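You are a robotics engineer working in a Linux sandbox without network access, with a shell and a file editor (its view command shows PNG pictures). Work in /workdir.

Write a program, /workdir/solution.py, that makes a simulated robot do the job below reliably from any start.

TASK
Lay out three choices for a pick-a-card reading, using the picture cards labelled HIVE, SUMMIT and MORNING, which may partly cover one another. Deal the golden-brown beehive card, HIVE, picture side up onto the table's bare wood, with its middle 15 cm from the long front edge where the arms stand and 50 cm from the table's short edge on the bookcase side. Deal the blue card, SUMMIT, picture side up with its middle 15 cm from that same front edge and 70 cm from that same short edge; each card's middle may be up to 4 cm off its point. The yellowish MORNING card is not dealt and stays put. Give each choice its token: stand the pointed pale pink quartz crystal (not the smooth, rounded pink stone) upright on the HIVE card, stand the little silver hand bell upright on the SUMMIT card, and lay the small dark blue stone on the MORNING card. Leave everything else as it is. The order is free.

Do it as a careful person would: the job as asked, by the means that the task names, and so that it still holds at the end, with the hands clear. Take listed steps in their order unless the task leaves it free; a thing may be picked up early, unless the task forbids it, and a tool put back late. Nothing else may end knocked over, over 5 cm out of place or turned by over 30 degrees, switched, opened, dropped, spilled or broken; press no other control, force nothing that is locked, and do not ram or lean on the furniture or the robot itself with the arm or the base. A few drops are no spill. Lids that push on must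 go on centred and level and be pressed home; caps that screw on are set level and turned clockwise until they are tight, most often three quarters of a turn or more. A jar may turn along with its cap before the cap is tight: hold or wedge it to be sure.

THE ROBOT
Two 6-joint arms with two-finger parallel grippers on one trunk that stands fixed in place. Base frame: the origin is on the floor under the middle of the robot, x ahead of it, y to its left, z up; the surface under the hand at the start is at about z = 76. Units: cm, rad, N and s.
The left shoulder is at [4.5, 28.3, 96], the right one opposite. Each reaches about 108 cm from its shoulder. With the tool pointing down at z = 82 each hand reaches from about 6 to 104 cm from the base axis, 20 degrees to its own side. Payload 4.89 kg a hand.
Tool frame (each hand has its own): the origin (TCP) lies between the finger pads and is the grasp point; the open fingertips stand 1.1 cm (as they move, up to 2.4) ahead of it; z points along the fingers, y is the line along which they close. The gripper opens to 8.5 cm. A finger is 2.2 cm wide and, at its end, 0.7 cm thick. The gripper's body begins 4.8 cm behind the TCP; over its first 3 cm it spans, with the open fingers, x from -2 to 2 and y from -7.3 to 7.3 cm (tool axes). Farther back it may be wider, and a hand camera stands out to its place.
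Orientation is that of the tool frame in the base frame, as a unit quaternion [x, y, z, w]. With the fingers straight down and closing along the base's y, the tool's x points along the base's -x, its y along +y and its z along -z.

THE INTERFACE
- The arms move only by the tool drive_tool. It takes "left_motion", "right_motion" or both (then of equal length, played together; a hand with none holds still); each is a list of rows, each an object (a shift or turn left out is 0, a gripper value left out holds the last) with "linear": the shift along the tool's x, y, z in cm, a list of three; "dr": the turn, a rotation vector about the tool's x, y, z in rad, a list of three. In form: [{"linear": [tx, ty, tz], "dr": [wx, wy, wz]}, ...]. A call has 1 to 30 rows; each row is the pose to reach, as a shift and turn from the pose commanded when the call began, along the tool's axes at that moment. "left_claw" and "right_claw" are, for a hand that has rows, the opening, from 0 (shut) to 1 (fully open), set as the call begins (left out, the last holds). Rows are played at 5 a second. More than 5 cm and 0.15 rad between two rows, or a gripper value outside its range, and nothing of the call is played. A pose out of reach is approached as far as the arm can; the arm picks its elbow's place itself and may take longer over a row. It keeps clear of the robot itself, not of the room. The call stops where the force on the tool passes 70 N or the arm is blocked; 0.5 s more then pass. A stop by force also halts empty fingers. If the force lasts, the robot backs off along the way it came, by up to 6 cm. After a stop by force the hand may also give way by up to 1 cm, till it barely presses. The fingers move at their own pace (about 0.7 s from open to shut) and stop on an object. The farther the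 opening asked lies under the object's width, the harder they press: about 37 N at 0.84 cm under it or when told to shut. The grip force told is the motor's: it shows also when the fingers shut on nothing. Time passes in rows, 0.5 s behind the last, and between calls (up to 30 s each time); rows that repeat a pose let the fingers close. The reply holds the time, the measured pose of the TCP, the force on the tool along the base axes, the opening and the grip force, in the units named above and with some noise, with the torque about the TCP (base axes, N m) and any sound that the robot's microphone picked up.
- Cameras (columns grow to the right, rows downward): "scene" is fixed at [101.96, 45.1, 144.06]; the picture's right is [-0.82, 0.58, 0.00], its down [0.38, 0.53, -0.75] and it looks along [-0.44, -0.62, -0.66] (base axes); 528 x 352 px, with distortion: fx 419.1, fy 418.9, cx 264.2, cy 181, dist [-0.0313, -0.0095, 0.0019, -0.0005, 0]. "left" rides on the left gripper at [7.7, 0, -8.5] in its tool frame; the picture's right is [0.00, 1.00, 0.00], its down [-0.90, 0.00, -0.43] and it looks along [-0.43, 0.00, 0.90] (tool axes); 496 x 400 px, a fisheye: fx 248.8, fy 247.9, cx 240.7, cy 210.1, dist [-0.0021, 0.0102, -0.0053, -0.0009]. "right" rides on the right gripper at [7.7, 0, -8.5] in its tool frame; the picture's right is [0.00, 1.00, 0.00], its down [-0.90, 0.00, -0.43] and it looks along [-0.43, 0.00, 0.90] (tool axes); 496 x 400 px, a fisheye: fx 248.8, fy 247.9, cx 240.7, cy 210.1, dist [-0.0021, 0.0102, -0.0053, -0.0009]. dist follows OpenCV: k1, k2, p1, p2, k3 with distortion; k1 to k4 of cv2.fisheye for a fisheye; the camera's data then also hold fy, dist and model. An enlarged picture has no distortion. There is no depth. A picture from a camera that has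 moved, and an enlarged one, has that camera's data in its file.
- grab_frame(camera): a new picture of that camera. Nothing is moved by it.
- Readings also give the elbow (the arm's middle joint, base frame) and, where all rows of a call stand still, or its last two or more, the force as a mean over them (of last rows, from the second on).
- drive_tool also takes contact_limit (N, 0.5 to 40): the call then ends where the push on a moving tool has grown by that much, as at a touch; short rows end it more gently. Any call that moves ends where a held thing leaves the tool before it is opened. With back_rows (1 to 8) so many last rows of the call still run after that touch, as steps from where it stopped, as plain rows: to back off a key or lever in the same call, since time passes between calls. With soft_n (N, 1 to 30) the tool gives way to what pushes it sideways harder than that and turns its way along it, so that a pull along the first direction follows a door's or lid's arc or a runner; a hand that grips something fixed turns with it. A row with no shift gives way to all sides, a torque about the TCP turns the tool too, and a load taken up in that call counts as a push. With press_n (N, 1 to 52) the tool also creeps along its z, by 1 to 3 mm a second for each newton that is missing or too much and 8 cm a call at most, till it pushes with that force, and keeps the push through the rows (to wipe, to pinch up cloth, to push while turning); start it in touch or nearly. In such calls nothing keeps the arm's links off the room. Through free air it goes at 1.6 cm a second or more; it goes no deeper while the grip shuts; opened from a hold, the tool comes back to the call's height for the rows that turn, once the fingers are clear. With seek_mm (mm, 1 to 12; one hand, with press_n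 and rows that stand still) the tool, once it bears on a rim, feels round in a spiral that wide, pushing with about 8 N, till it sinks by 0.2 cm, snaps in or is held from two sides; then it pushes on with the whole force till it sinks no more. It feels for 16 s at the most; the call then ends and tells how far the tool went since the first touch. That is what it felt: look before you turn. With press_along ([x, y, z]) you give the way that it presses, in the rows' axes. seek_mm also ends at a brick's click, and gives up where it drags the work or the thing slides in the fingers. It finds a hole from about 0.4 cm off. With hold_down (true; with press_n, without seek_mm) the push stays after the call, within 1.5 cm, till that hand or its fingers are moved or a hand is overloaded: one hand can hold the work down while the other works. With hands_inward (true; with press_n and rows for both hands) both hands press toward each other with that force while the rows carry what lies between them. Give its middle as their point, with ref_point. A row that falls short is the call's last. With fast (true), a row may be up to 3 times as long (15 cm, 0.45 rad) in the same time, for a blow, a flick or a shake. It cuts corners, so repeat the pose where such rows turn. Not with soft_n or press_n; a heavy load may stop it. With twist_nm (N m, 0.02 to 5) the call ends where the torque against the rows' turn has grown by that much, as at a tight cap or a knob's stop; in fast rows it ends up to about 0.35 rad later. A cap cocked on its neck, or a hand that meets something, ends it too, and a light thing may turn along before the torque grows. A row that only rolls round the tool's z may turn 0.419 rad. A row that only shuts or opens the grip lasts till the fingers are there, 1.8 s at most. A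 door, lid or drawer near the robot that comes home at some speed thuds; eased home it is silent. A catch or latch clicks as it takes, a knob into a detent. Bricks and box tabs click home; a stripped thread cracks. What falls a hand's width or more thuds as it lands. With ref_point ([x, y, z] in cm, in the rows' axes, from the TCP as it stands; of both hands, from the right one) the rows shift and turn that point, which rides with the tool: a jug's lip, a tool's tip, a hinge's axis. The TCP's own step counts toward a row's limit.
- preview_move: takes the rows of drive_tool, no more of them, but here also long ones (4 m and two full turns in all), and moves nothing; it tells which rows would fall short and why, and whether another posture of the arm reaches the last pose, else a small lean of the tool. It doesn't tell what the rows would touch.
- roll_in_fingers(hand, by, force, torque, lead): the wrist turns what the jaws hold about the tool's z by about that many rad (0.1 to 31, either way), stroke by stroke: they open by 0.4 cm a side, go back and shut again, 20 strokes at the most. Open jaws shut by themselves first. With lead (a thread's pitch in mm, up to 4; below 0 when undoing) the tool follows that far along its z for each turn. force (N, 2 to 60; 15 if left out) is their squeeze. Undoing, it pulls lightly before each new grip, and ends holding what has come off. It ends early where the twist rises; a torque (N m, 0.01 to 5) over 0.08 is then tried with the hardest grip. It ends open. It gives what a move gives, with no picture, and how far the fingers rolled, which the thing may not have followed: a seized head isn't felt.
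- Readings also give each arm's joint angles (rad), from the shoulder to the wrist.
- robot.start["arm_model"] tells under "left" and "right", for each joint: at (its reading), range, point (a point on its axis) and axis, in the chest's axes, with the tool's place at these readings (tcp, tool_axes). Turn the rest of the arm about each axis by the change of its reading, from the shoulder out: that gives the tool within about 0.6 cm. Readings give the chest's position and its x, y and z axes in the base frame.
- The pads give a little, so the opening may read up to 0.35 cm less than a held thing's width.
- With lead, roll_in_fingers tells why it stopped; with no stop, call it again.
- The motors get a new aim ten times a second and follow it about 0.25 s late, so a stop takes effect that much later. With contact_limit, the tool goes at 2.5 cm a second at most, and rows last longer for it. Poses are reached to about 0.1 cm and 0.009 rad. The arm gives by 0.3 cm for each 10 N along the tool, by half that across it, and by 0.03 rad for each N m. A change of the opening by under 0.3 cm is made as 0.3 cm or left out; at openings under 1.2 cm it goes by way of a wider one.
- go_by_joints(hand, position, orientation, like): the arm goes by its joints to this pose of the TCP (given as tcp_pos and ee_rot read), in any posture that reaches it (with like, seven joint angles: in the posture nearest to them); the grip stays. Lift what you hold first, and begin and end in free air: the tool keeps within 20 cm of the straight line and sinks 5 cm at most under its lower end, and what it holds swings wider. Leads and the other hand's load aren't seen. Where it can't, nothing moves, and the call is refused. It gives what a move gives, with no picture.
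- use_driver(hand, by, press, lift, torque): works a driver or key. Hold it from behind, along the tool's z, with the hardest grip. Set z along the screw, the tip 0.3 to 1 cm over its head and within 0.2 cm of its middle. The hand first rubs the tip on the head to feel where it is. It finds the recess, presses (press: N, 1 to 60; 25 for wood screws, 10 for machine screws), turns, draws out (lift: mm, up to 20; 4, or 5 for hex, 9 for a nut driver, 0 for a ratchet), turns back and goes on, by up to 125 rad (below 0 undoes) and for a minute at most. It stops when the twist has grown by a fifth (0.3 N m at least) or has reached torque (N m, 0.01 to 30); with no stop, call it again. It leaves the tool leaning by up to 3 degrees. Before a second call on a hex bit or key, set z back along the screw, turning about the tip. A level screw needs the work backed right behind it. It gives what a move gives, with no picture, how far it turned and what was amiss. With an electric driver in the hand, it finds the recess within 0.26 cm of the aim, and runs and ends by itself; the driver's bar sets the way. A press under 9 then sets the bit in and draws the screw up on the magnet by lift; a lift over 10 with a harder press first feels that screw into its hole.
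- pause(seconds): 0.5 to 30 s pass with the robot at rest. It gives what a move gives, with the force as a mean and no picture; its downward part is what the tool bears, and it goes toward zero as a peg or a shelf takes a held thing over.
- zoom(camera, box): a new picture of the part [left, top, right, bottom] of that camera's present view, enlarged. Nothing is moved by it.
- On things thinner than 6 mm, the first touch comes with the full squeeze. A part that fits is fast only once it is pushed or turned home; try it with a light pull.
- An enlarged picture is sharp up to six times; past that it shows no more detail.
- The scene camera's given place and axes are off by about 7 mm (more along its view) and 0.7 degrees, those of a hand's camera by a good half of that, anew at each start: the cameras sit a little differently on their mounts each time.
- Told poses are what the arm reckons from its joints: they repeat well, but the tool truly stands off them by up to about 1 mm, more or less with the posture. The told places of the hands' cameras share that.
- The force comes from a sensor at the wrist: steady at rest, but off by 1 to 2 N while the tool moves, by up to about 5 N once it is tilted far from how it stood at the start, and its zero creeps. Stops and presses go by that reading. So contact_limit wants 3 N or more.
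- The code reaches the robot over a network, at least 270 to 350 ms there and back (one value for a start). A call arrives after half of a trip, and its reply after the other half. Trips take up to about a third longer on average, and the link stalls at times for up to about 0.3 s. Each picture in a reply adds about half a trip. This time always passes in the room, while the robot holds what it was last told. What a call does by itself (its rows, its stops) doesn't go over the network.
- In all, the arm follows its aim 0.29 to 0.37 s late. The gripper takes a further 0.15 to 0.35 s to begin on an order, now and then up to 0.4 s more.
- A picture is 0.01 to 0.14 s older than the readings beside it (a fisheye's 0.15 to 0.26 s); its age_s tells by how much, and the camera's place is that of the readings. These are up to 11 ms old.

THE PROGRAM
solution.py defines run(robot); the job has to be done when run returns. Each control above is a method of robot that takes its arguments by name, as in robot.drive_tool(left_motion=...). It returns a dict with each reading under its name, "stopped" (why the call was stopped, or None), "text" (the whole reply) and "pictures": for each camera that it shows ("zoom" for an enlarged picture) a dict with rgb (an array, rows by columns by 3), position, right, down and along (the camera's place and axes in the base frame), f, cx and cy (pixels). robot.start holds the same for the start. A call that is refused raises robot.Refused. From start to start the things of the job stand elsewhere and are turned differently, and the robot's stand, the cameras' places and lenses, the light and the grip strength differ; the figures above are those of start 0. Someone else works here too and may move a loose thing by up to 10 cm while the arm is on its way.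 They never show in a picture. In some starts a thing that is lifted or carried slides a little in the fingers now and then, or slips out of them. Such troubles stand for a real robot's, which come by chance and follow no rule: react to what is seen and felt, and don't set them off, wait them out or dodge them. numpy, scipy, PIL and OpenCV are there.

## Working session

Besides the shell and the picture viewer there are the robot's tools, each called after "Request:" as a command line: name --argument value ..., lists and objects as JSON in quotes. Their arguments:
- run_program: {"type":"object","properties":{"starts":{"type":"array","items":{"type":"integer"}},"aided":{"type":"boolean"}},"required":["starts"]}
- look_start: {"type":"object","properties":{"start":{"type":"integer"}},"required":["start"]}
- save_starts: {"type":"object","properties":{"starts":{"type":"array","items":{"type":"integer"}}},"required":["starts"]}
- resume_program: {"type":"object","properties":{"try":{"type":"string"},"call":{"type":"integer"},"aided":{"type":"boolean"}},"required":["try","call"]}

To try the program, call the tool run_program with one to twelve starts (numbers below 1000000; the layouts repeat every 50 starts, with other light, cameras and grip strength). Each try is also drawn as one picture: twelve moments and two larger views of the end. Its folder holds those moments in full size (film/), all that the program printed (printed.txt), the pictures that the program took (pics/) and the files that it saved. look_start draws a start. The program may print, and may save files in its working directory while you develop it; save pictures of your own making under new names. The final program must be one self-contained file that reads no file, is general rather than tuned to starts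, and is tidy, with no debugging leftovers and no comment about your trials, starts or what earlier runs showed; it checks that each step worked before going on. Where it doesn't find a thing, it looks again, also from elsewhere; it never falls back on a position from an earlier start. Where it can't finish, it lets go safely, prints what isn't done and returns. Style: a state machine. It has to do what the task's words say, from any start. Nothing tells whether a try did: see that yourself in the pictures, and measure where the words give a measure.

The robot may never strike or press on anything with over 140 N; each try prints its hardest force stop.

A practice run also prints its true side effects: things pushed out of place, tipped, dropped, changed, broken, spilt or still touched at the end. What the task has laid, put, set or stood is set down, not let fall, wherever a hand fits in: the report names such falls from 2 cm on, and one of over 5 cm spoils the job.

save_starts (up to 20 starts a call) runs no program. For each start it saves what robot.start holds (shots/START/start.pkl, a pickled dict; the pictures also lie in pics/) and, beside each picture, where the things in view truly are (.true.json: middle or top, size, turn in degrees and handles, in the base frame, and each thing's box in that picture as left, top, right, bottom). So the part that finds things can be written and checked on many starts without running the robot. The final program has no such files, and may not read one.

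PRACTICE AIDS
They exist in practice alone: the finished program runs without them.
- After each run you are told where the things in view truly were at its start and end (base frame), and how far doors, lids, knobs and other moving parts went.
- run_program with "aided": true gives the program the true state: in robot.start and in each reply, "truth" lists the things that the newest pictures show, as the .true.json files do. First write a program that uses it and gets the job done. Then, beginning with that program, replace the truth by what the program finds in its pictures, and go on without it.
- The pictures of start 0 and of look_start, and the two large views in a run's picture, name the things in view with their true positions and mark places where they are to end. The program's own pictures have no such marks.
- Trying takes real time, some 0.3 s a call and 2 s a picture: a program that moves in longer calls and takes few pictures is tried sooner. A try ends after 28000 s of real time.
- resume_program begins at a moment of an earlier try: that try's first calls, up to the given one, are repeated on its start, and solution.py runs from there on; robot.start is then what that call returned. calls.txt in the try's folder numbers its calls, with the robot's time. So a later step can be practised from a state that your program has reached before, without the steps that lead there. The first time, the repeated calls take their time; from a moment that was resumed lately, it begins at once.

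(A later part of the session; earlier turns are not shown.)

Request:
run_program --starts '[4,5,6,14,17,25]' --aided true

```text
start 4: the program crashed; ended at 8 s after 4 calls; force stops 0; side effects: none; picture: runs/008_start4/film.png
truly, at the start (base frame, cm): hive card middle [79.6, 13.1, 76.8], its own corners [[71.4, 15.7, 77.1], [74.2, 6.5, 76.3], [87.8, 10.5, 76.4], [85.0, 19.8, 77.1]], 100% lying open; bare table edge top [43.5, 5.0, 76.0], turned -90.0 degrees; summit card middle [80.9, 12.3, 76.6], its own corners [[74.9, 18.5, 77.2], [77.3, 4.5, 76.1], [86.9, 6.2, 76.1], [84.4, 20.1, 77.1]], 100% lying open; quartz crystal middle [72.4, -14.4, 77.5], turned 6.0 degrees; hand bell middle [65.3, -15.5, 78.8], turned -95.0 degrees; blue stone middle [45.0, -34.8, 76.8], turned 34.0 degrees; morning card middle [82.0, 10.1, 76.1], its own corners [[74.1, 13.6, 76.0], [75.9, 4.0, 76.1], [89.8, 6.6, 76.0], [88.1, 16.1, 76.0]], 100% lying open; trust card middle [67.0, -37.6, 76.9], its own corners [[59.8, -32.9, 76.8], [60.0, -42.6, 76.8], [74.2, -42.3, 76.9], [74.0, -32.6, 76.9]], 100% lying open; moss card middle [67.0, -37.5, 76.8], its own corners [[59.8, -32.8, 76.8], [60.0, -42.5, 76.8], [74.2, -42.2, 76.8], [74.0, -32.5, 76.8]], 100% lying open; orchard card middle [67.0, -37.5, 76.7], its own corners [[59.8, -32.8, 76.7], [60.0, -42.5, 76.7], [74.2, -42.2, 76.7], [74.0, -32.5, 76.7]], 100% lying open; nest card middle [67.0, -37.5, 76.5], its own corners [[59.8, -32.8, 76.5], [60.0, -42.5, 76.5], [74.2, -42.2, 76.5], [74.0, -32.5, 76.5]], 100% lying open; ember card middle [66.9, -37.5, 76.5], its own corners [[59.7, -32.8, 76.4], [59.9, -42.4, 76.4], [74.1, -42.2, 76.5], [73.9, -32.5, 76.4]], 100% lying open; path card middle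 [67.0, -37.6, 76.3], its own corners [[59.8, -32.9, 76.3], [60.1, -42.6, 76.3], [74.3, -42.2, 76.3], [74.0, -32.5, 76.3]], 100% lying open; lighter trigger middle [80.4, -33.5, 76.9], slid to -0.0 (shut 0.0, open 0.9); frost card middle [67.0, -37.5, 76.3], its own corners [[59.8, -32.7, 76.2], [60.0, -42.4, 76.2], [74.2, -42.2, 76.2], [74.0, -32.5, 76.2]], 100% lying open; candle lighter middle [80.7, -36.3, 76.9], turned -90.0 degrees
truly, at the end (base frame, cm): hive card middle [79.6, 13.1, 76.8], its own corners [[71.4, 15.7, 77.1], [74.2, 6.5, 76.3], [87.8, 10.5, 76.4], [85.0, 19.8, 77.1]], 100% lying open; bare table edge top [43.5, 5.0, 76.0], turned -90.0 degrees; summit card middle [80.9, 12.3, 76.6], its own corners [[74.9, 18.5, 77.2], [77.3, 4.5, 76.1], [86.9, 6.2, 76.1], [84.4, 20.1, 77.1]], 100% lying open; quartz crystal middle [72.4, -14.4, 77.5], turned 6.0 degrees; hand bell middle [65.3, -15.5, 78.8], turned -95.0 degrees; blue stone middle [45.0, -34.8, 76.8], turned 34.0 degrees; morning card middle [82.0, 10.1, 76.1], its own corners [[74.1, 13.6, 76.0], [75.9, 4.0, 76.1], [89.8, 6.6, 76.0], [88.1, 16.1, 76.0]], 100% lying open; pink stone middle [68.0, 59.9, 77.0], turned -74.0 degrees; purple stone middle [67.5, 46.0, 77.0], turned 145.0 degrees; renewal card middle [66.9, 59.9, 76.2], its own corners [[60.2, 65.3, 76.1], [59.5, 55.6, 76.1], [73.6, 54.5, 76.1], [74.4, 64.2, 76.1]], 100% lying open; shelter card middle [66.4, 46.1, 76.2], its own corners [[59.0, 50.5, 76.1], [59.6, 40.8, 76.1], [73.8, 41.7, 76.1], [73.2, 51.4, 76.1]], 100% lying open; rain card middle [66.5, 45.9, 76.1], its own corners [[59.1, 50.3, 76.1], [59.7, 40.6, 76.1], [73.9, 41.6, 76.1], [73.2, 51.3, 76.1]], 100% lying open; marbled listen card middle [67.5, -51.5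, 76.1], its own corners [[59.9, -47.4, 76.0], [60.9, -57.1, 76.0], [75.1, -55.6, 76.0], [74.0, -45.9, 76.0]], 100% lying open; trust card middle [67.0, -37.6, 76.9], its own corners [[59.8, -32.9, 76.8], [60.0, -42.6, 76.8], [74.2, -42.3, 76.9], [74.0, -32.6, 76.9]], 100% lying open; moss card middle [67.0, -37.5, 76.8], its own corners [[59.8, -32.8, 76.8], [60.0, -42.5, 76.8], [74.2, -42.2, 76.8], [74.0, -32.5, 76.8]], 100% lying open; breeze card middle [67.0, -37.5, 76.8], its own corners [[59.7, -32.9, 76.7], [60.0, -42.6, 76.7], [74.2, -42.2, 76.7], [73.9, -32.5, 76.7]], 100% lying open
truly, parts that move: lighter trigger slides from 0 (shut) to 9 (open) mm: -0 at the start, -0 to -0 on the way, -0 at the end
Traceback (most recent call last):
  File "solution.py", line 399, in run
    R.rest(); TAG[0]='over'; L.mount=mount_error(L.overview()); L.rest(); R.mount=mount_error(R.overview()); R.rest()
                                                 ~~~~~~~~~~^^
  File "solution.py", line 360, in overview
    views.append(self.picture())
                 ~~~~~~~~~~~~^^
  File "solution.py", line 385, in f
    v=fn(self,*a,**k); d=dict(v.__dict__); d['truth']=dict(K); d['side']=self.side; d['args']=a; d['mount']=self.mount
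  File "solution.py", line 321, in picture
    return View(self.reading["pictures"][self.side], self.tcp, self.axes).correct(self.mount)
                                                     ^^^^^^^^
  File "solution.py", line 229, in tcp
    return np.array(self.reading[f"{self.side}_tcp_pos"], float)
                    ~~~~~~~~~~~~^^^^^^^^^^^^^^^^^^^^^^^^
KeyError: 'left_tcp_pos'

start 5: the program crashed; ended at 9 s after 4 calls; force stops 0; side effects: none; picture: runs/008_start5/film.png
truly, at the start (base frame, cm): hive card middle [79.6, 8.1, 76.8], its own corners [[71.4, 10.7, 77.1], [74.2, 1.5, 76.3], [87.8, 5.5, 76.4], [85.0, 14.8, 77.1]], 100% lying open; bare table edge top [43.5, 0.0, 76.0], turned -90.0 degrees; summit card middle [80.9, 7.3, 76.6], its own corners [[74.9, 13.5, 77.2], [77.3, -0.5, 76.1], [86.9, 1.2, 76.1], [84.4, 15.1, 77.1]], 100% lying open; quartz crystal middle [69.5, -19.8, 77.5], turned 45.0 degrees; hand bell middle [80.0, -10.1, 78.8], turned 162.0 degrees; blue stone middle [39.3, -42.2, 76.8], turned -17.0 degrees; morning card middle [82.0, 5.1, 76.1], its own corners [[74.1, 8.6, 76.0], [75.9, -1.0, 76.1], [89.8, 1.6, 76.0], [88.1, 11.1, 76.0]], 100% lying open; bottle cap middle [85.1, 21.4, 83.5], turned -70.0 degrees; purple stone middle [67.5, 41.0, 77.0], turned 145.0 degrees; rain card middle [66.5, 40.9, 76.1], its own corners [[59.1, 45.3, 76.1], [59.7, 35.6, 76.1], [73.9, 36.6, 76.1], [73.2, 46.3, 76.1]], 100% lying open; shelter card middle [66.4, 41.1, 76.2], its own corners [[59.0, 45.5, 76.1], [59.6, 35.8, 76.1], [73.8, 36.7, 76.1], [73.2, 46.4, 76.1]], 100% lying open; trust card middle [67.0, -42.6, 76.9], its own corners [[59.8, -37.9, 76.8], [60.0, -47.6, 76.8], [74.2, -47.3, 76.9], [74.0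, -37.6, 76.9]], 100% lying open; moss card middle [67.0, -42.5, 76.8], its own corners [[59.8, -37.8, 76.8], [60.0, -47.5, 76.8], [74.2, -47.2, 76.8], [74.0, -37.5, 76.8]], 100% lying open; breeze card middle [67.0, -42.5, 76.8], its own corners [[59.7, -37.9, 76.7], [60.0, -47.6, 76.7], [74.2, -47.2, 76.7], [73.9, -37.5, 76.7]], 100% lying open; jasper chip middle [81.7, 19.7, 76.3], turned -70.0 degrees; orchard card middle [67.0, -42.5, 76.7], its own corners [[59.8, -37.8, 76.7], [60.0, -47.5, 76.7], [74.2, -47.2, 76.7], [74.0, -37.5, 76.7]], 100% lying open
truly, at the end (base frame, cm): hive card middle [79.6, 8.1, 76.8], its own corners [[71.4, 10.7, 77.1], [74.2, 1.5, 76.3], [87.8, 5.5, 76.4], [85.0, 14.8, 77.1]], 100% lying open; bare table edge top [43.5, 0.0, 76.0], turned -90.0 degrees; summit card middle [80.9, 7.3, 76.6], its own corners [[74.9, 13.5, 77.2], [77.3, -0.5, 76.1], [86.9, 1.2, 76.1], [84.4, 15.1, 77.1]], 100% lying open; quartz crystal middle [69.5, -19.8, 77.5], turned 45.0 degrees; hand bell middle [80.0, -10.1, 78.8], turned 162.0 degrees; blue stone middle [39.3, -42.2, 76.8], turned -17.0 degrees; morning card middle [82.0, 5.1, 76.1], its own corners [[74.1, 8.6, 76.0], [75.9, -1.0, 76.1], [89.8, 1.6, 76.0], [88.1, 11.1, 76.0]], 100% lying open; pink stone middle [68.0, 54.9, 77.0], turned -74.0 degrees; renewal card middle [66.9, 54.9, 76.2], its own corners [[60.2, 60.3, 76.1], [59.5, 50.6, 76.1], [73.6, 49.5, 76.1], [74.4, 59.2, 76.1]], 100% lying open; purple stone middle [67.5, 41.0, 77.0], turned 145.0 degrees; shelter card middle [66.4, 41.1, 76.2], its own corners [[59.0, 45.5, 76.1], [59.6, 35.8, 76.1], [73.8, 36.7, 76.1], [73.2, 46.4, 76.1]], 100% lying open; rain card middle [66.5, 40.9, 76.1], its own corners [[59.1, 45.3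, 76.1], [59.7, 35.6, 76.1], [73.9, 36.6, 76.1], [73.2, 46.3, 76.1]], 100% lying open; trust card middle [67.0, -42.6, 76.9], its own corners [[59.8, -37.9, 76.8], [60.0, -47.6, 76.8], [74.2, -47.3, 76.9], [74.0, -37.6, 76.9]], 100% lying open; moss card middle [67.0, -42.5, 76.8], its own corners [[59.8, -37.8, 76.8], [60.0, -47.5, 76.8], [74.2, -47.2, 76.8], [74.0, -37.5, 76.8]], 100% lying open; marbled listen card middle [67.5, -56.5, 76.1], its own corners [[59.9, -52.4, 76.0], [60.9, -62.1, 76.0], [75.1, -60.6, 76.0], [74.0, -50.9, 76.0]], 100% lying open; ember card middle [66.9, -42.5, 76.5], its own corners [[59.7, -37.8, 76.4], [59.9, -47.4, 76.4], [74.1, -47.2, 76.5], [73.9, -37.5, 76.4]], 100% lying open
Traceback (most recent call last):
  File "solution.py", line 399, in run
    R.rest(); TAG[0]='over'; L.mount=mount_error(L.overview()); L.rest(); R.mount=mount_error(R.overview()); R.rest()
                                                 ~~~~~~~~~~^^
  File "solution.py", line 360, in overview
    views.append(self.picture())
                 ~~~~~~~~~~~~^^
  File "solution.py", line 385, in f
    v=fn(self,*a,**k); d=dict(v.__dict__); d['truth']=dict(K); d['side']=self.side; d['args']=a; d['mount']=self.mount
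  File "solution.py", line 321, in picture
    return View(self.reading["pictures"][self.side], self.tcp, self.axes).correct(self.mount)
                                                     ^^^^^^^^
  File "solution.py", line 229, in tcp
    return np.array(self.reading[f"{self.side}_tcp_pos"], float)
                    ~~~~~~~~~~~~^^^^^^^^^^^^^^^^^^^^^^^^
KeyError: 'left_tcp_pos'

start 6: the program crashed; ended at 7 s after 3 calls; force stops 0; side effects: none; picture: runs/008_start6/film.png
truly, at the start (base frame, cm): hive card middle [84.6, 3.1, 76.8], its own corners [[76.4, 5.7, 77.1], [79.2, -3.5, 76.3], [92.8, 0.5, 76.4], [90.0, 9.8, 77.1]], 100% lying open; bare table edge top [48.5, -5.0, 76.0], turned -90.0 degrees; summit card middle [85.9, 2.3, 76.6], its own corners [[79.9, 8.5, 77.2], [82.3, -5.5, 76.1], [91.9, -3.8, 76.1], [89.4, 10.1, 77.1]], 100% lying open; quartz crystal middle [89.4, -19.1, 77.5], turned -26.0 degrees; hand bell middle [72.1, -21.8, 78.8], turned -133.0 degrees; blue stone middle [54.7, -13.8, 76.8], turned 134.0 degrees; morning card middle [87.0, 0.1, 76.1], its own corners [[79.1, 3.6, 76.0], [80.9, -6.0, 76.1], [94.8, -3.4, 76.0], [93.1, 6.1, 76.0]], 100% lying open; trust card middle [72.0, -47.6, 76.9], its own corners [[64.8, -42.9, 76.8], [65.0, -52.6, 76.8], [79.2, -52.3, 76.9], [79.0, -42.6, 76.9]], 100% lying open; moss card middle [72.0, -47.5, 76.8], its own corners [[64.8, -42.8, 76.8], [65.0, -52.5, 76.8], [79.2, -52.2, 76.8], [79.0, -42.5, 76.8]], 100% lying open; ember card middle [71.9, -47.5, 76.5], its own corners [[64.7, -42.8, 76.4], [64.9, -52.5, 76.4], [79.1, -52.2, 76.5], [78.9, -42.5, 76.4]], 100% lying open; frost card middle [72.0, -47.5, 76.3], its own corners [[64.8, -42.7, 76.2],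 [65.0, -52.4, 76.2], [79.2, -52.2, 76.2], [79.0, -42.5, 76.2]], 100% lying open; purple stone middle [72.5, 36.0, 77.0], turned 145.0 degrees; shelter card middle [71.4, 36.1, 76.2], its own corners [[64.0, 40.5, 76.1], [64.6, 30.8, 76.1], [78.8, 31.7, 76.1], [78.2, 41.4, 76.1]], 100% lying open; rain card middle [71.5, 35.9, 76.1], its own corners [[64.1, 40.3, 76.1], [64.7, 30.6, 76.1], [78.9, 31.6, 76.1], [78.2, 41.3, 76.1]], 100% lying open; marbled begin card middle [71.4, -9.1, 76.1], its own corners [[65.5, -2.9, 76.0], [63.4, -12.4, 76.0], [77.3, -15.4, 76.0], [79.3, -5.9, 76.1]], 100% lying open; lighter trigger middle [85.4, -43.5, 76.9], slid to -0.0 (shut 0.0, open 0.9)
truly, at the end (base frame, cm): hive card middle [84.6, 3.1, 76.8], its own corners [[76.4, 5.7, 77.1], [79.2, -3.5, 76.3], [92.8, 0.5, 76.4], [90.0, 9.8, 77.1]], 100% lying open; bare table edge top [48.5, -5.0, 76.0], turned -90.0 degrees; summit card middle [85.9, 2.3, 76.6], its own corners [[79.9, 8.5, 77.2], [82.3, -5.5, 76.1], [91.9, -3.8, 76.1], [89.4, 10.1, 77.1]], 100% lying open; quartz crystal middle [89.4, -19.1, 77.5], turned -26.0 degrees; hand bell middle [72.1, -21.8, 78.8], turned -133.0 degrees; blue stone middle [54.7, -13.8, 76.8], turned 134.0 degrees; morning card middle [87.0, 0.1, 76.1], its own corners [[79.1, 3.6, 76.0], [80.9, -6.0, 76.1], [94.8, -3.4, 76.0], [93.1, 6.1, 76.0]], 100% lying open; pink stone middle [73.0, 49.9, 77.0], turned -74.0 degrees; renewal card middle [71.9, 49.9, 76.2], its own corners [[65.2, 55.3, 76.1], [64.5, 45.6, 76.1], [78.6, 44.5, 76.1], [79.4, 54.2, 76.1]], 100% lying open; purple stone middle [72.5, 36.0, 77.0], turned 145.0 degrees; shelter card middle [71.4, 36.1, 76.2], its own corners [[64.0, 40.5, 76.1], [64.6, 30.8, 76.1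], [78.8, 31.7, 76.1], [78.2, 41.4, 76.1]], 100% lying open; rain card middle [71.5, 35.9, 76.1], its own corners [[64.1, 40.3, 76.1], [64.7, 30.6, 76.1], [78.9, 31.6, 76.1], [78.2, 41.3, 76.1]], 100% lying open; trust card middle [72.0, -47.6, 76.9], its own corners [[64.8, -42.9, 76.8], [65.0, -52.6, 76.8], [79.2, -52.3, 76.9], [79.0, -42.6, 76.9]], 100% lying open; marbled listen card middle [72.5, -61.5, 76.1], its own corners [[64.9, -57.4, 76.0], [65.9, -67.1, 76.0], [80.1, -65.6, 76.0], [79.0, -56.0, 76.0]], 100% lying open
truly, parts that move: lighter trigger slides from 0 (shut) to 9 (open) mm: -0 at the start, -0 to -0 on the way, -0 at the end
Traceback (most recent call last):
  File "solution.py", line 399, in run
    R.rest(); TAG[0]='over'; L.mount=mount_error(L.overview()); L.rest(); R.mount=mount_error(R.overview()); R.rest()
                                                 ~~~~~~~~~~^^
  File "solution.py", line 360, in overview
    views.append(self.picture())
                 ~~~~~~~~~~~~^^
  File "solution.py", line 385, in f
    v=fn(self,*a,**k); d=dict(v.__dict__); d['truth']=dict(K); d['side']=self.side; d['args']=a; d['mount']=self.mount
  File "solution.py", line 321, in picture
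    return View(self.reading["pictures"][self.side], self.tcp, self.axes).correct(self.mount)
                                                     ^^^^^^^^
  File "solution.py", line 229, in tcp
    return np.array(self.reading[f"{self.side}_tcp_pos"], float)
                    ~~~~~~~~~~~~^^^^^^^^^^^^^^^^^^^^^^^^
KeyError: 'left_tcp_pos'

start 14: the program crashed; ended at 11 s after 5 calls; force stops 0; side effects: none; picture: runs/008_start14/film.png
truly, at the start (base frame, cm): hive card middle [89.6, 13.1, 76.8], its own corners [[81.4, 15.7, 77.1], [84.2, 6.5, 76.3], [97.8, 10.5, 76.4], [95.0, 19.8, 77.1]], 100% lying open; bare table edge top [53.5, 5.0, 76.0], turned -90.0 degrees; summit card middle [90.9, 12.3, 76.6], its own corners [[84.9, 18.5, 77.2], [87.3, 4.5, 76.1], [96.9, 6.2, 76.1], [94.4, 20.1, 77.1]], 100% lying open; quartz crystal middle [96.0, -24.2, 77.5], turned 123.0 degrees; hand bell middle [90.7, -15.8, 78.8], turned 14.0 degrees; blue stone middle [47.3, -13.1, 76.8], turned 24.0 degrees; morning card middle [92.0, 10.1, 76.1], its own corners [[84.1, 13.6, 76.0], [85.9, 4.0, 76.1], [99.8, 6.6, 76.0], [98.1, 16.1, 76.0]], 100% lying open; trust card middle [77.0, -37.6, 76.9], its own corners [[69.8, -32.9, 76.8], [70.0, -42.6, 76.8], [84.2, -42.3, 76.9], [84.0, -32.6, 76.9]], 100% lying open; moss card middle [77.0, -37.5, 76.8], its own corners [[69.8, -32.8, 76.8], [70.0, -42.5, 76.8], [84.2, -42.2, 76.8], [84.0, -32.5, 76.8]], 100% lying open; breeze card middle [77.0, -37.5, 76.8], its own corners [[69.7, -32.9, 76.7], [70.0, -42.6, 76.7], [84.2, -42.2, 76.7], [83.9, -32.5, 76.7]], 100% lying open; nest card middle [77.0, -37.5, 76.5], its own corners [[69.8, -32.8, 76.5], [70.0, -42.5, 76.5], [84.2, -42.2, 76.5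], [84.0, -32.5, 76.5]], 100% lying open; ember card middle [76.9, -37.5, 76.5], its own corners [[69.7, -32.8, 76.4], [69.9, -42.5, 76.4], [84.1, -42.2, 76.5], [83.9, -32.5, 76.4]], 100% lying open; frost card middle [77.0, -37.5, 76.3], its own corners [[69.8, -32.7, 76.2], [70.0, -42.4, 76.2], [84.2, -42.2, 76.2], [84.0, -32.5, 76.2]], 100% lying open; harvest card middle [77.0, -37.5, 76.1], its own corners [[69.8, -32.8, 76.1], [70.0, -42.5, 76.1], [84.2, -42.2, 76.1], [84.0, -32.5, 76.1]], 100% lying open; marbled begin card middle [76.4, 0.9, 76.1], its own corners [[70.5, 7.1, 76.0], [68.4, -2.4, 76.0], [82.3, -5.4, 76.0], [84.3, 4.1, 76.1]], 100% lying open; marbled breathe card middle [79.4, 2.3, 76.0], its own corners [[71.7, 6.1, 76.0], [73.1, -3.5, 76.0], [87.1, -1.5, 76.0], [85.7, 8.1, 76.0]], 100% lying open
truly, at the end (base frame, cm): hive card middle [89.6, 13.1, 76.8], its own corners [[81.4, 15.7, 77.1], [84.2, 6.5, 76.3], [97.8, 10.5, 76.4], [95.0, 19.8, 77.1]], 100% lying open; bare table edge top [53.5, 5.0, 76.0], turned -90.0 degrees; summit card middle [90.9, 12.3, 76.6], its own corners [[84.9, 18.5, 77.2], [87.3, 4.5, 76.1], [96.9, 6.2, 76.1], [94.4, 20.1, 77.1]], 100% lying open; quartz crystal middle [96.0, -24.2, 77.5], turned 123.0 degrees; hand bell middle [90.7, -15.8, 78.8], turned 14.0 degrees; blue stone middle [47.3, -13.1, 76.8], turned 24.0 degrees; morning card middle [92.0, 10.1, 76.1], its own corners [[84.1, 13.6, 76.0], [85.9, 4.0, 76.1], [99.8, 6.6, 76.0], [98.1, 16.1, 76.0]], 100% lying open; renewal card middle [76.9, 59.9, 76.2], its own corners [[70.2, 65.3, 76.1], [69.5, 55.6, 76.1], [83.6, 54.5, 76.1], [84.4, 64.2, 76.1]], 100% lying open; shelter card middle [76.4, 46.1, 76.2], its own corners [[69.0, 50.5, 76.1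], [69.6, 40.8, 76.1], [83.8, 41.7, 76.1], [83.2, 51.4, 76.1]], 100% lying open; purple stone middle [77.5, 46.0, 77.0], turned 145.0 degrees; pink stone middle [78.0, 59.9, 77.0], turned -74.0 degrees; rain card middle [76.5, 45.9, 76.1], its own corners [[69.1, 50.3, 76.1], [69.7, 40.6, 76.1], [83.9, 41.6, 76.1], [83.2, 51.3, 76.1]], 100% lying open; marbled listen card middle [77.5, -51.5, 76.1], its own corners [[69.9, -47.4, 76.0], [70.9, -57.1, 76.0], [85.1, -55.6, 76.0], [84.0, -46.0, 76.0]], 100% lying open
Traceback (most recent call last):
  File "solution.py", line 399, in run
    R.rest(); TAG[0]='over'; L.mount=mount_error(L.overview()); L.rest(); R.mount=mount_error(R.overview()); R.rest()
                                                 ~~~~~~~~~~^^
  File "solution.py", line 360, in overview
    views.append(self.picture())
                 ~~~~~~~~~~~~^^
  File "solution.py", line 385, in f
    v=fn(self,*a,**k); d=dict(v.__dict__); d['truth']=dict(K); d['side']=self.side; d['args']=a; d['mount']=self.mount
  File "solution.py", line 321, in picture
    return View(self.reading["pictures"][self.side], self.tcp, self.axes).correct(self.mount)
                                                     ^^^^^^^^
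  File "solution.py", line 229, in tcp
    return np.array(self.reading[f"{self.side}_tcp_pos"], float)
                    ~~~~~~~~~~~~^^^^^^^^^^^^^^^^^^^^^^^^
KeyError: 'left_tcp_pos'

start 17: the program crashed; ended at 11 s after 5 calls; force stops 0; side effects: none; picture: runs/008_start17/film.png
truly, at the start (base frame, cm): hive card middle [89.6, 13.1, 76.8], its own corners [[81.4, 15.7, 77.1], [84.2, 6.5, 76.3], [97.8, 10.5, 76.4], [95.0, 19.8, 77.1]], 100% lying open; bare table edge top [53.5, 5.0, 76.0], turned -90.0 degrees; summit card middle [90.9, 12.3, 76.6], its own corners [[84.9, 18.5, 77.2], [87.3, 4.5, 76.1], [96.9, 6.2, 76.1], [94.4, 20.1, 77.1]], 100% lying open; quartz crystal middle [80.1, -9.5, 77.5], turned -77.0 degrees; hand bell middle [82.1, -17.7, 78.8], turned 46.0 degrees; blue stone middle [64.5, -24.1, 76.8], turned -83.0 degrees; morning card middle [92.0, 10.1, 76.1], its own corners [[84.1, 13.6, 76.0], [85.9, 4.0, 76.1], [99.8, 6.6, 76.0], [98.1, 16.1, 76.0]], 100% lying open; purple stone middle [77.5, 46.0, 77.0], turned 145.0 degrees; rain card middle [76.5, 45.9, 76.1], its own corners [[69.1, 50.3, 76.1], [69.7, 40.6, 76.1], [83.9, 41.6, 76.1], [83.2, 51.3, 76.1]], 100% lying open; shelter card middle [76.4, 46.1, 76.2], its own corners [[69.0, 50.5, 76.1], [69.6, 40.8, 76.1], [83.8, 41.7, 76.1], [83.2, 51.4, 76.1]], 100% lying open; marbled begin card middle [76.4, 0.9, 76.1], its own corners [[70.5, 7.1, 76.0], [68.4, -2.4, 76.0], [82.3, -5.4, 76.0], [84.3, 4.1, 76.1]], 100% lying open; marbled breathe card middle [79.4, 2.3, 76.0], its own corners [[71.7, 6.1, 76.0], [73.1, -3.5, 76.0], [87.1, -1.5, 76.0], [85.7, 8.1, 76.0]], 100% lying open; bottle cap middle [95.1, 26.4, 83.5], turned -70.0 degrees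; jasper chip middle [91.7, 24.7, 76.3], turned -70.0 degrees; trust card middle [77.0, -37.6, 76.9], its own corners [[69.8, -32.9, 76.8], [70.0, -42.6, 76.8], [84.2, -42.3, 76.9], [84.0, -32.6, 76.9]], 100% lying open; moss card middle [77.0, -37.5, 76.8], its own corners [[69.8, -32.8, 76.8], [70.0, -42.5, 76.8], [84.2, -42.2, 76.8], [84.0, -32.5, 76.8]], 100% lying open
truly, at the end (base frame, cm): hive card middle [89.6, 13.1, 76.8], its own corners [[81.4, 15.7, 77.1], [84.2, 6.5, 76.3], [97.8, 10.5, 76.4], [95.0, 19.8, 77.1]], 100% lying open; bare table edge top [53.5, 5.0, 76.0], turned -90.0 degrees; summit card middle [90.9, 12.3, 76.6], its own corners [[84.9, 18.5, 77.2], [87.3, 4.5, 76.1], [96.9, 6.2, 76.1], [94.4, 20.1, 77.1]], 100% lying open; quartz crystal middle [80.1, -9.5, 77.5], turned -77.0 degrees; hand bell middle [82.1, -17.7, 78.8], turned 46.0 degrees; blue stone middle [64.5, -24.1, 76.8], turned -83.0 degrees; morning card middle [92.0, 10.1, 76.1], its own corners [[84.1, 13.6, 76.0], [85.9, 4.0, 76.1], [99.8, 6.6, 76.0], [98.1, 16.1, 76.0]], 100% lying open; renewal card middle [76.9, 59.9, 76.2], its own corners [[70.2, 65.3, 76.1], [69.5, 55.6, 76.1], [83.6, 54.5, 76.1], [84.4, 64.2, 76.1]], 100% lying open; shelter card middle [76.4, 46.1, 76.2], its own corners [[69.0, 50.5, 76.1], [69.6, 40.8, 76.1], [83.8, 41.7, 76.1], [83.2, 51.4, 76.1]], 100% lying open; pink stone middle [78.0, 59.9, 77.0], turned -74.0 degrees; purple stone middle [77.5, 46.0, 77.0], turned 145.0 degrees; rain card middle [76.5, 45.9, 76.1], its own corners [[69.1, 50.3, 76.1], [69.7, 40.6, 76.1], [83.9, 41.6, 76.1], [83.2, 51.3, 76.1]], 100% lying open; marbled listen card middle [77.5, -51.5, 76.1], its own corners [[69.9, -47.4, 76.0], [70.9, -57.1, 76.0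], [85.1, -55.6, 76.0], [84.0, -46.0, 76.0]], 100% lying open
Traceback (most recent call last):
  File "solution.py", line 399, in run
    R.rest(); TAG[0]='over'; L.mount=mount_error(L.overview()); L.rest(); R.mount=mount_error(R.overview()); R.rest()
                                                 ~~~~~~~~~~^^
  File "solution.py", line 360, in overview
    views.append(self.picture())
                 ~~~~~~~~~~~~^^
  File "solution.py", line 385, in f
    v=fn(self,*a,**k); d=dict(v.__dict__); d['truth']=dict(K); d['side']=self.side; d['args']=a; d['mount']=self.mount
  File "solution.py", line 321, in picture
    return View(self.reading["pictures"][self.side], self.tcp, self.axes).correct(self.mount)
                                                     ^^^^^^^^
  File "solution.py", line 229, in tcp
    return np.array(self.reading[f"{self.side}_tcp_pos"], float)
                    ~~~~~~~~~~~~^^^^^^^^^^^^^^^^^^^^^^^^
KeyError: 'left_tcp_pos'

start 25: the program crashed; ended at 9 s after 4 calls; force stops 0; side effects: none; picture: runs/008_start25/film.png
truly, at the start (base frame, cm): hive card middle [89.6, 8.1, 76.8], its own corners [[81.4, 10.7, 77.1], [84.2, 1.5, 76.3], [97.8, 5.5, 76.4], [95.0, 14.8, 77.1]], 100% lying open; bare table edge top [53.5, 0.0, 76.0], turned -90.0 degrees; summit card middle [90.9, 7.3, 76.6], its own corners [[84.9, 13.5, 77.2], [87.3, -0.5, 76.1], [96.9, 1.2, 76.1], [94.4, 15.1, 77.1]], 100% lying open; quartz crystal middle [90.1, -11.9, 77.5], turned -123.0 degrees; hand bell middle [84.3, -22.6, 78.8], turned -97.0 degrees; blue stone middle [62.6, -20.4, 76.8], turned 124.0 degrees; morning card middle [92.0, 5.1, 76.1], its own corners [[84.1, 8.6, 76.0], [85.9, -1.0, 76.1], [99.8, 1.6, 76.0], [98.1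, 11.1, 76.0]], 100% lying open; marbled begin card middle [76.4, -4.1, 76.1], its own corners [[70.5, 2.1, 76.0], [68.4, -7.4, 76.0], [82.3, -10.4, 76.0], [84.3, -0.9, 76.1]], 100% lying open; trust card middle [77.0, -42.6, 76.9], its own corners [[69.8, -37.9, 76.8], [70.0, -47.6, 76.8], [84.2, -47.3, 76.9], [84.0, -37.6, 76.9]], 100% lying open; moss card middle [77.0, -42.5, 76.8], its own corners [[69.8, -37.8, 76.8], [70.0, -47.5, 76.8], [84.2, -47.2, 76.8], [84.0, -37.5, 76.8]], 100% lying open; orchard card middle [77.0, -42.5, 76.7], its own corners [[69.8, -37.8, 76.7], [70.0, -47.5, 76.7], [84.2, -47.2, 76.7], [84.0, -37.5, 76.7]], 100% lying open; purple stone middle [77.5, 41.0, 77.0], turned 145.0 degrees; ember card middle [76.9, -42.5, 76.5], its own corners [[69.7, -37.8, 76.4], [69.9, -47.5, 76.4], [84.1, -47.2, 76.5], [83.9, -37.5, 76.4]], 100% lying open; shelter card middle [76.4, 41.1, 76.2], its own corners [[69.0, 45.5, 76.1], [69.6, 35.8, 76.1], [83.8, 36.7, 76.1], [83.2, 46.4, 76.1]], 100% lying open; rain card middle [76.5, 40.9, 76.1], its own corners [[69.1, 45.3, 76.1], [69.7, 35.6, 76.1], [83.9, 36.6, 76.1], [83.2, 46.3, 76.1]], 100% lying open; frost card middle [77.0, -42.5, 76.3], its own corners [[69.8, -37.7, 76.2], [70.0, -47.4, 76.2], [84.2, -47.2, 76.2], [84.0, -37.5, 76.2]], 100% lying open
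truly, at the end (base frame, cm): hive card middle [89.6, 8.1, 76.8], its own corners [[81.4, 10.7, 77.1], [84.2, 1.5, 76.3], [97.8, 5.5, 76.4], [95.0, 14.8, 77.1]], 100% lying open; bare table edge top [53.5, 0.0, 76.0], turned -90.0 degrees; summit card middle [90.9, 7.3, 76.6], its own corners [[84.9, 13.5, 77.2], [87.3, -0.5, 76.1], [96.9, 1.2, 76.1], [94.4, 15.1, 77.1]], 100% lying open; quartz crystal middle [90.1, -11.9, 77.5], turned -123.0 degrees; hand bell middle [84.3, -22.6, 78.8], turned -97.0 degrees; blue stone middle [62.6, -20.4, 76.8], turned 124.0 degrees; morning card middle [92.0, 5.1, 76.1], its own corners [[84.1, 8.6, 76.0], [85.9, -1.0, 76.1], [99.8, 1.6, 76.0], [98.1, 11.1, 76.0]], 100% lying open; renewal card middle [76.9, 54.9, 76.2], its own corners [[70.2, 60.3, 76.1], [69.5, 50.6, 76.1], [83.6, 49.5, 76.1], [84.4, 59.2, 76.1]], 100% lying open; pink stone middle [78.0, 54.9, 77.0], turned -74.0 degrees; shelter card middle [76.4, 41.1, 76.2], its own corners [[69.0, 45.5, 76.1], [69.6, 35.8, 76.1], [83.8, 36.7, 76.1], [83.2, 46.4, 76.1]], 100% lying open; purple stone middle [77.5, 41.0, 77.0], turned 145.0 degrees; rain card middle [76.5, 40.9, 76.1], its own corners [[69.1, 45.3, 76.1], [69.7, 35.6, 76.1], [83.9, 36.6, 76.1], [83.2, 46.3, 76.1]], 100% lying open; trust card middle [77.0, -42.6, 76.9], its own corners [[69.8, -37.9, 76.8], [70.0, -47.6, 76.8], [84.2, -47.3, 76.9], [84.0, -37.6, 76.9]], 100% lying open; moss card middle [77.0, -42.5, 76.8], its own corners [[69.8, -37.8, 76.8], [70.0, -47.5, 76.8], [84.2, -47.2, 76.8], [84.0, -37.5, 76.8]], 100% lying open; breeze card middle [77.0, -42.5, 76.8], its own corners [[69.7, -37.9, 76.7], [70.0, -47.6, 76.7], [84.2, -47.2, 76.7], [83.9, -37.5, 76.7]], 100% lying open; orchard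 card middle [77.0, -42.5, 76.7], its own corners [[69.8, -37.8, 76.7], [70.0, -47.5, 76.7], [84.2, -47.2, 76.7], [84.0, -37.5, 76.7]], 100% lying open
Traceback (most recent call last):
  File "solution.py", line 399, in run
    R.rest(); TAG[0]='over'; L.mount=mount_error(L.overview()); L.rest(); R.mount=mount_error(R.overview()); R.rest()
                                                 ~~~~~~~~~~^^
  File "solution.py", line 360, in overview
    views.append(self.picture())
                 ~~~~~~~~~~~~^^
  File "solution.py", line 385, in f
    v=fn(self,*a,**k); d=dict(v.__dict__); d['truth']=dict(K); d['side']=self.side; d['args']=a; d['mount']=self.mount
  File "solution.py", line 321, in picture
    return View(self.reading["pictures"][self.side], self.tcp, self.axes).correct(self.mount)
                                                     ^^^^^^^^
  File "solution.py", line 229, in tcp
    return np.array(self.reading[f"{self.side}_tcp_pos"], float)
                    ~~~~~~~~~~~~^^^^^^^^^^^^^^^^^^^^^^^^
KeyError: 'left_tcp_pos'
```

```bash
cd /workdir; for R in $(ls -d runs/* | tail -6); do echo $R; grep -E '^(##|T )|stopped|short' $R/log.txt | grep -v 'as much as' | awk '!s[$0]++' | cut -c1-190 | sed 's/, /,/g' | tail -n +6; done
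```

```text
runs/008_start14
runs/008_start17
runs/008_start25
runs/008_start4
runs/008_start5
runs/008_start6
```

```bash
cd /workdir && cat dev/parts/p1_geom.py
```

```text
"""Lay out a pick-a-card reading: deal HIVE and SUMMIT and give each of the three cards its token.

The left hand deals the cards by sliding them under its fingertips; the right hand carries
the tokens. Lengths are in cm, angles in rad, forces in N and places in the base frame.
"""
from dataclasses import dataclass
from enum import Enum, auto
from itertools import combinations

import cv2
import numpy as np
from scipy import ndimage
from scipy.optimize import least_squares, minimize
from scipy.spatial.transform import Rotation

TABLE_Z = 76.0
UP = np.array([0.0, 0.0, 1.0])


class Trouble(Exception):
    """A step did not work out."""


# ---------------------------------------------------------------- geometry

def turn(vector):
    return Rotation.from_rotvec(vector).as_matrix()


def attitude(yaw=0.0, lean=0.0):
    """Tool axes with the fingers down, swung by `lean` towards the heading `yaw`."""
    return turn([0, 0, yaw]) @ turn([0, -lean, 0]) @ np.diag([-1.0, 1.0, -1.0])


def heading(angle):
    return np.array([np.cos(angle), np.sin(angle)])


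def bearing(vector):
    return np.arctan2(vector[1], vector[0])


def wrap(angle, period=2 * np.pi):
    return (angle + period / 2) % period - period / 2


def length(vector):
    return np.linalg.norm(vector, axis=-1)


def over_table(xy, height=0.0):
    xy = np.asarray(xy, float)[..., :2]
    return np.concatenate([xy, np.full(xy.shape[:-1] + (1,), TABLE_Z + height)], -1)


def lattice(*axes):
    return np.stack(np.meshgrid(*axes, indexing="ij"), -1)


class Grid:
    """A raster on the table top: rows run along x, columns along y."""

    def __init__(self, low, high, cell):
        self.low, self.cell = np.asarray(low, float), cell
        self.xy = lattice(*(np.arange(a, b, cell) for a, b in zip(low, high)))
        self.shape = self.xy.shape[:2]

    def index(self, xy):
        return (np.asarray(xy)[..., :2] - self.low) / self.cell

    def read(self, layer, xy, outside=0.0):
        at = np.moveaxis(self.index(np.atleast_2d(xy)), -1, 0)
        return ndimage.map_coordinates(np.asarray(layer, np.float32), at, order=1, cval=outside)

    def polygon(self, corners):
        mask = np.zeros(self.shape, np.uint8)
        cv2.fillConvexPoly(mask, np.rint(self.index(corners)[:, ::-1] * 16).astype(np.int32), 1, shift=4)
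        return mask > 0

    def distance_to(self, mask):
        return ndimage.distance_transform_edt(~mask) * self.cell

    def without_specks(self, mask, width):
        size = int(width / self.cell) | 1
        disc = cv2.getStructuringElement(cv2.MORPH_ELLIPSE, (size, size))
        return cv2.morphologyEx(mask.astype(np.uint8), cv2.MORPH_OPEN, disc) > 0


# ---------------------------------------------------------------- cameras

# Boxes (half size in x, y from, y to, z from, z to) that enclose one side of the open gripper.
OPEN_GRIPPER = ((1.5, 3.8, 5.6, -3.0, 1.6), (2.0, 4.0, 8.0, -6.0, -2.0), (2.2, 0.0, 8.0, -9.0, -4.8))


class View:
    """A picture of a hand's camera, with the pose of the tool that carried it."""

    def __init__(self, picture, tcp, tool_axes):
        self.rgb = np.ascontiguousarray(picture["rgb"])
        self.focal = np.array([picture["f"], picture.get("fy", picture["f"])])
        self.centre = np.array([picture["cx"], picture["cy"]])
        self.fisheye = np.array(picture["dist"]) if picture.get("model") == "fisheye" else None
        self.tcp, self.tool_axes = tcp, tool_axes
        self.told_place = np.array(picture["position"], float)
        self.told_axes = np.column_stack([picture[key] for key in ("right", "down", "along")])
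        self.correct(np.zeros(6))

    def correct(self, mount):
        """Allow for the camera's shift and turn on its mount, given in tool axes."""
        self.place = self.told_place + self.tool_axes @ mount[:3]
        self.axes = turn(self.tool_axes @ mount[3:]) @ self.told_axes
        return self

    def _stretch(self, angle):
        return np.polyval([*self.fisheye[::-1], 1.0], angle ** 2)

    def pixels(self, points):
        local = (np.asarray(points) - self.place) @ self.axes
        if self.fisheye is None:
            scale = 1 / np.maximum(local[..., 2], 1e-3)
        else:
            radius = length(local[..., :2]) + 1e-9
            angle = np.minimum(np.arctan2(radius, local[..., 2]), 1.5)
            scale = angle * self._stretch(angle) / radius
        return self.centre + self.focal * local[..., :2] * scale[..., None]

    def rays(self, pixels):
        flat = (np.asarray(pixels, float) - self.centre) / self.focal
        radius = length(flat)[..., None] + 1e-9
        angle = np.arctan(radius)
        if self.fisheye is not None:
            for _ in range(8):
                angle = radius / self._stretch(np.minimum(angle, 1.5))
        return np.concatenate([flat / radius * np.sin(angle), np.cos(angle)], -1) @ self.axes.T

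    def ground(self, pixels, height=0.0):
        """Where the pixels' rays meet the level `height` over the table."""
        rays = self.rays(pixels)
        run = (TABLE_Z + height - self.place[2]) / np.minimum(rays[..., 2:], -1e-3)
        return self.place[:2] + rays[..., :2] * run

    def unobstructed(self):
        """The pixels that show neither the open gripper nor the dark rim of the lens."""
        rows, columns = self.rgb.shape[:2]
        clear = np.ones((rows, columns), np.uint8)
        if self.fisheye is not None:
            spots = lattice(np.arange(rows), np.arange(columns))[..., ::-1]
            clear[length((spots - self.centre) / self.focal) > 1.02] = 0
        for x, y0, y1, z0, z1 in OPEN_GRIPPER:
            for side in (-1, 1):
                box = lattice([-x, 0, x], side * np.linspace(y0, y1, 4), np.linspace(z0, z1, 4))
                spots = self.pixels(self.tcp + box.reshape(-1, 3) @ self.tool_axes.T)
                cv2.fillConvexPoly(clear, cv2.convexHull(np.clip(spots, -2e4, 2e4).astype(np.int32)), 0)
        return clear

    def from_above(self, grid, height=0.0):
        """The picture laid onto the grid, and the cells that it shows."""
        spots = self.pixels(over_table(grid.xy, height)).astype(np.float32)
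        seen = cv2.remap(self.unobstructed() * 255, spots, None, cv2.INTER_LINEAR) == 255
        return cv2.remap(self.rgb, spots, None, cv2.INTER_LINEAR), seen


def mount_error(views):
    """The camera's shift and turn on its mount that bring the views of the table into register."""
    sift, matcher = cv2.SIFT_create(contrastThreshold=0.02), cv2.BFMatcher()
    middle = np.mean([view.tcp[:2] for view in views], 0)
    grid = Grid(middle - 40, middle + 40, 0.1)
    features = []
    for view in views:
        image, seen = view.from_above(grid)
        keys, marks = sift.detectAndCompute(cv2.cvtColor(image, cv2.COLOR_RGB2GRAY),
                                            (grid.distance_to(~seen) > 1).astype(np.uint8))
        if len(keys) > 1:
            xy = grid.low + grid.cell * np.array([key.pt[::-1] for key in keys])
            features.append((view, xy, view.pixels(over_table(xy)), marks))
    pairs = []
    for (one, xy1, spots1, marks1), (other, xy2, spots2, marks2) in combinations(features, 2):
        found = [(best.queryIdx, best.trainIdx) for best, second in matcher.knnMatch(marks1, marks2, k=2)
                 if best.distance < 0.8 * second.distance
                 and length(xy1[best.queryIdx] - xy2[best.trainIdx]) < 2.5]
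        if found:
            first, second = np.transpose(found)
            pairs.append((one, spots1[first], other, spots2[second]))
    if sum(len(pair[1]) for pair in pairs) < 30:
        return np.zeros(6)
    spread = np.array([0.4, 0.4, 0.4, 0.008, 0.008, 0.008])

    def misfit(mount):
        for view in views:
            view.correct(mount)
        gaps = [0.03 * mount / spread]
        for one, a, other, b in pairs:
            rays1, rays2 = one.rays(a), other.rays(b)
            across = np.cross(rays1, rays2)
            gaps.append(across @ (one.place - other.place) / np.maximum(length(across), 0.05))
            gaps.append(0.2 * (one.ground(a, 0.1) - other.ground(b, 0.1)).ravel())
        return np.concatenate(gaps)

    mount = np.zeros(6)
    for tolerance in (0.5, 0.15, 0.06):
        mount = least_squares(misfit, mount, loss="cauchy", f_scale=tolerance, x_scale=spread).x
    return mount
```

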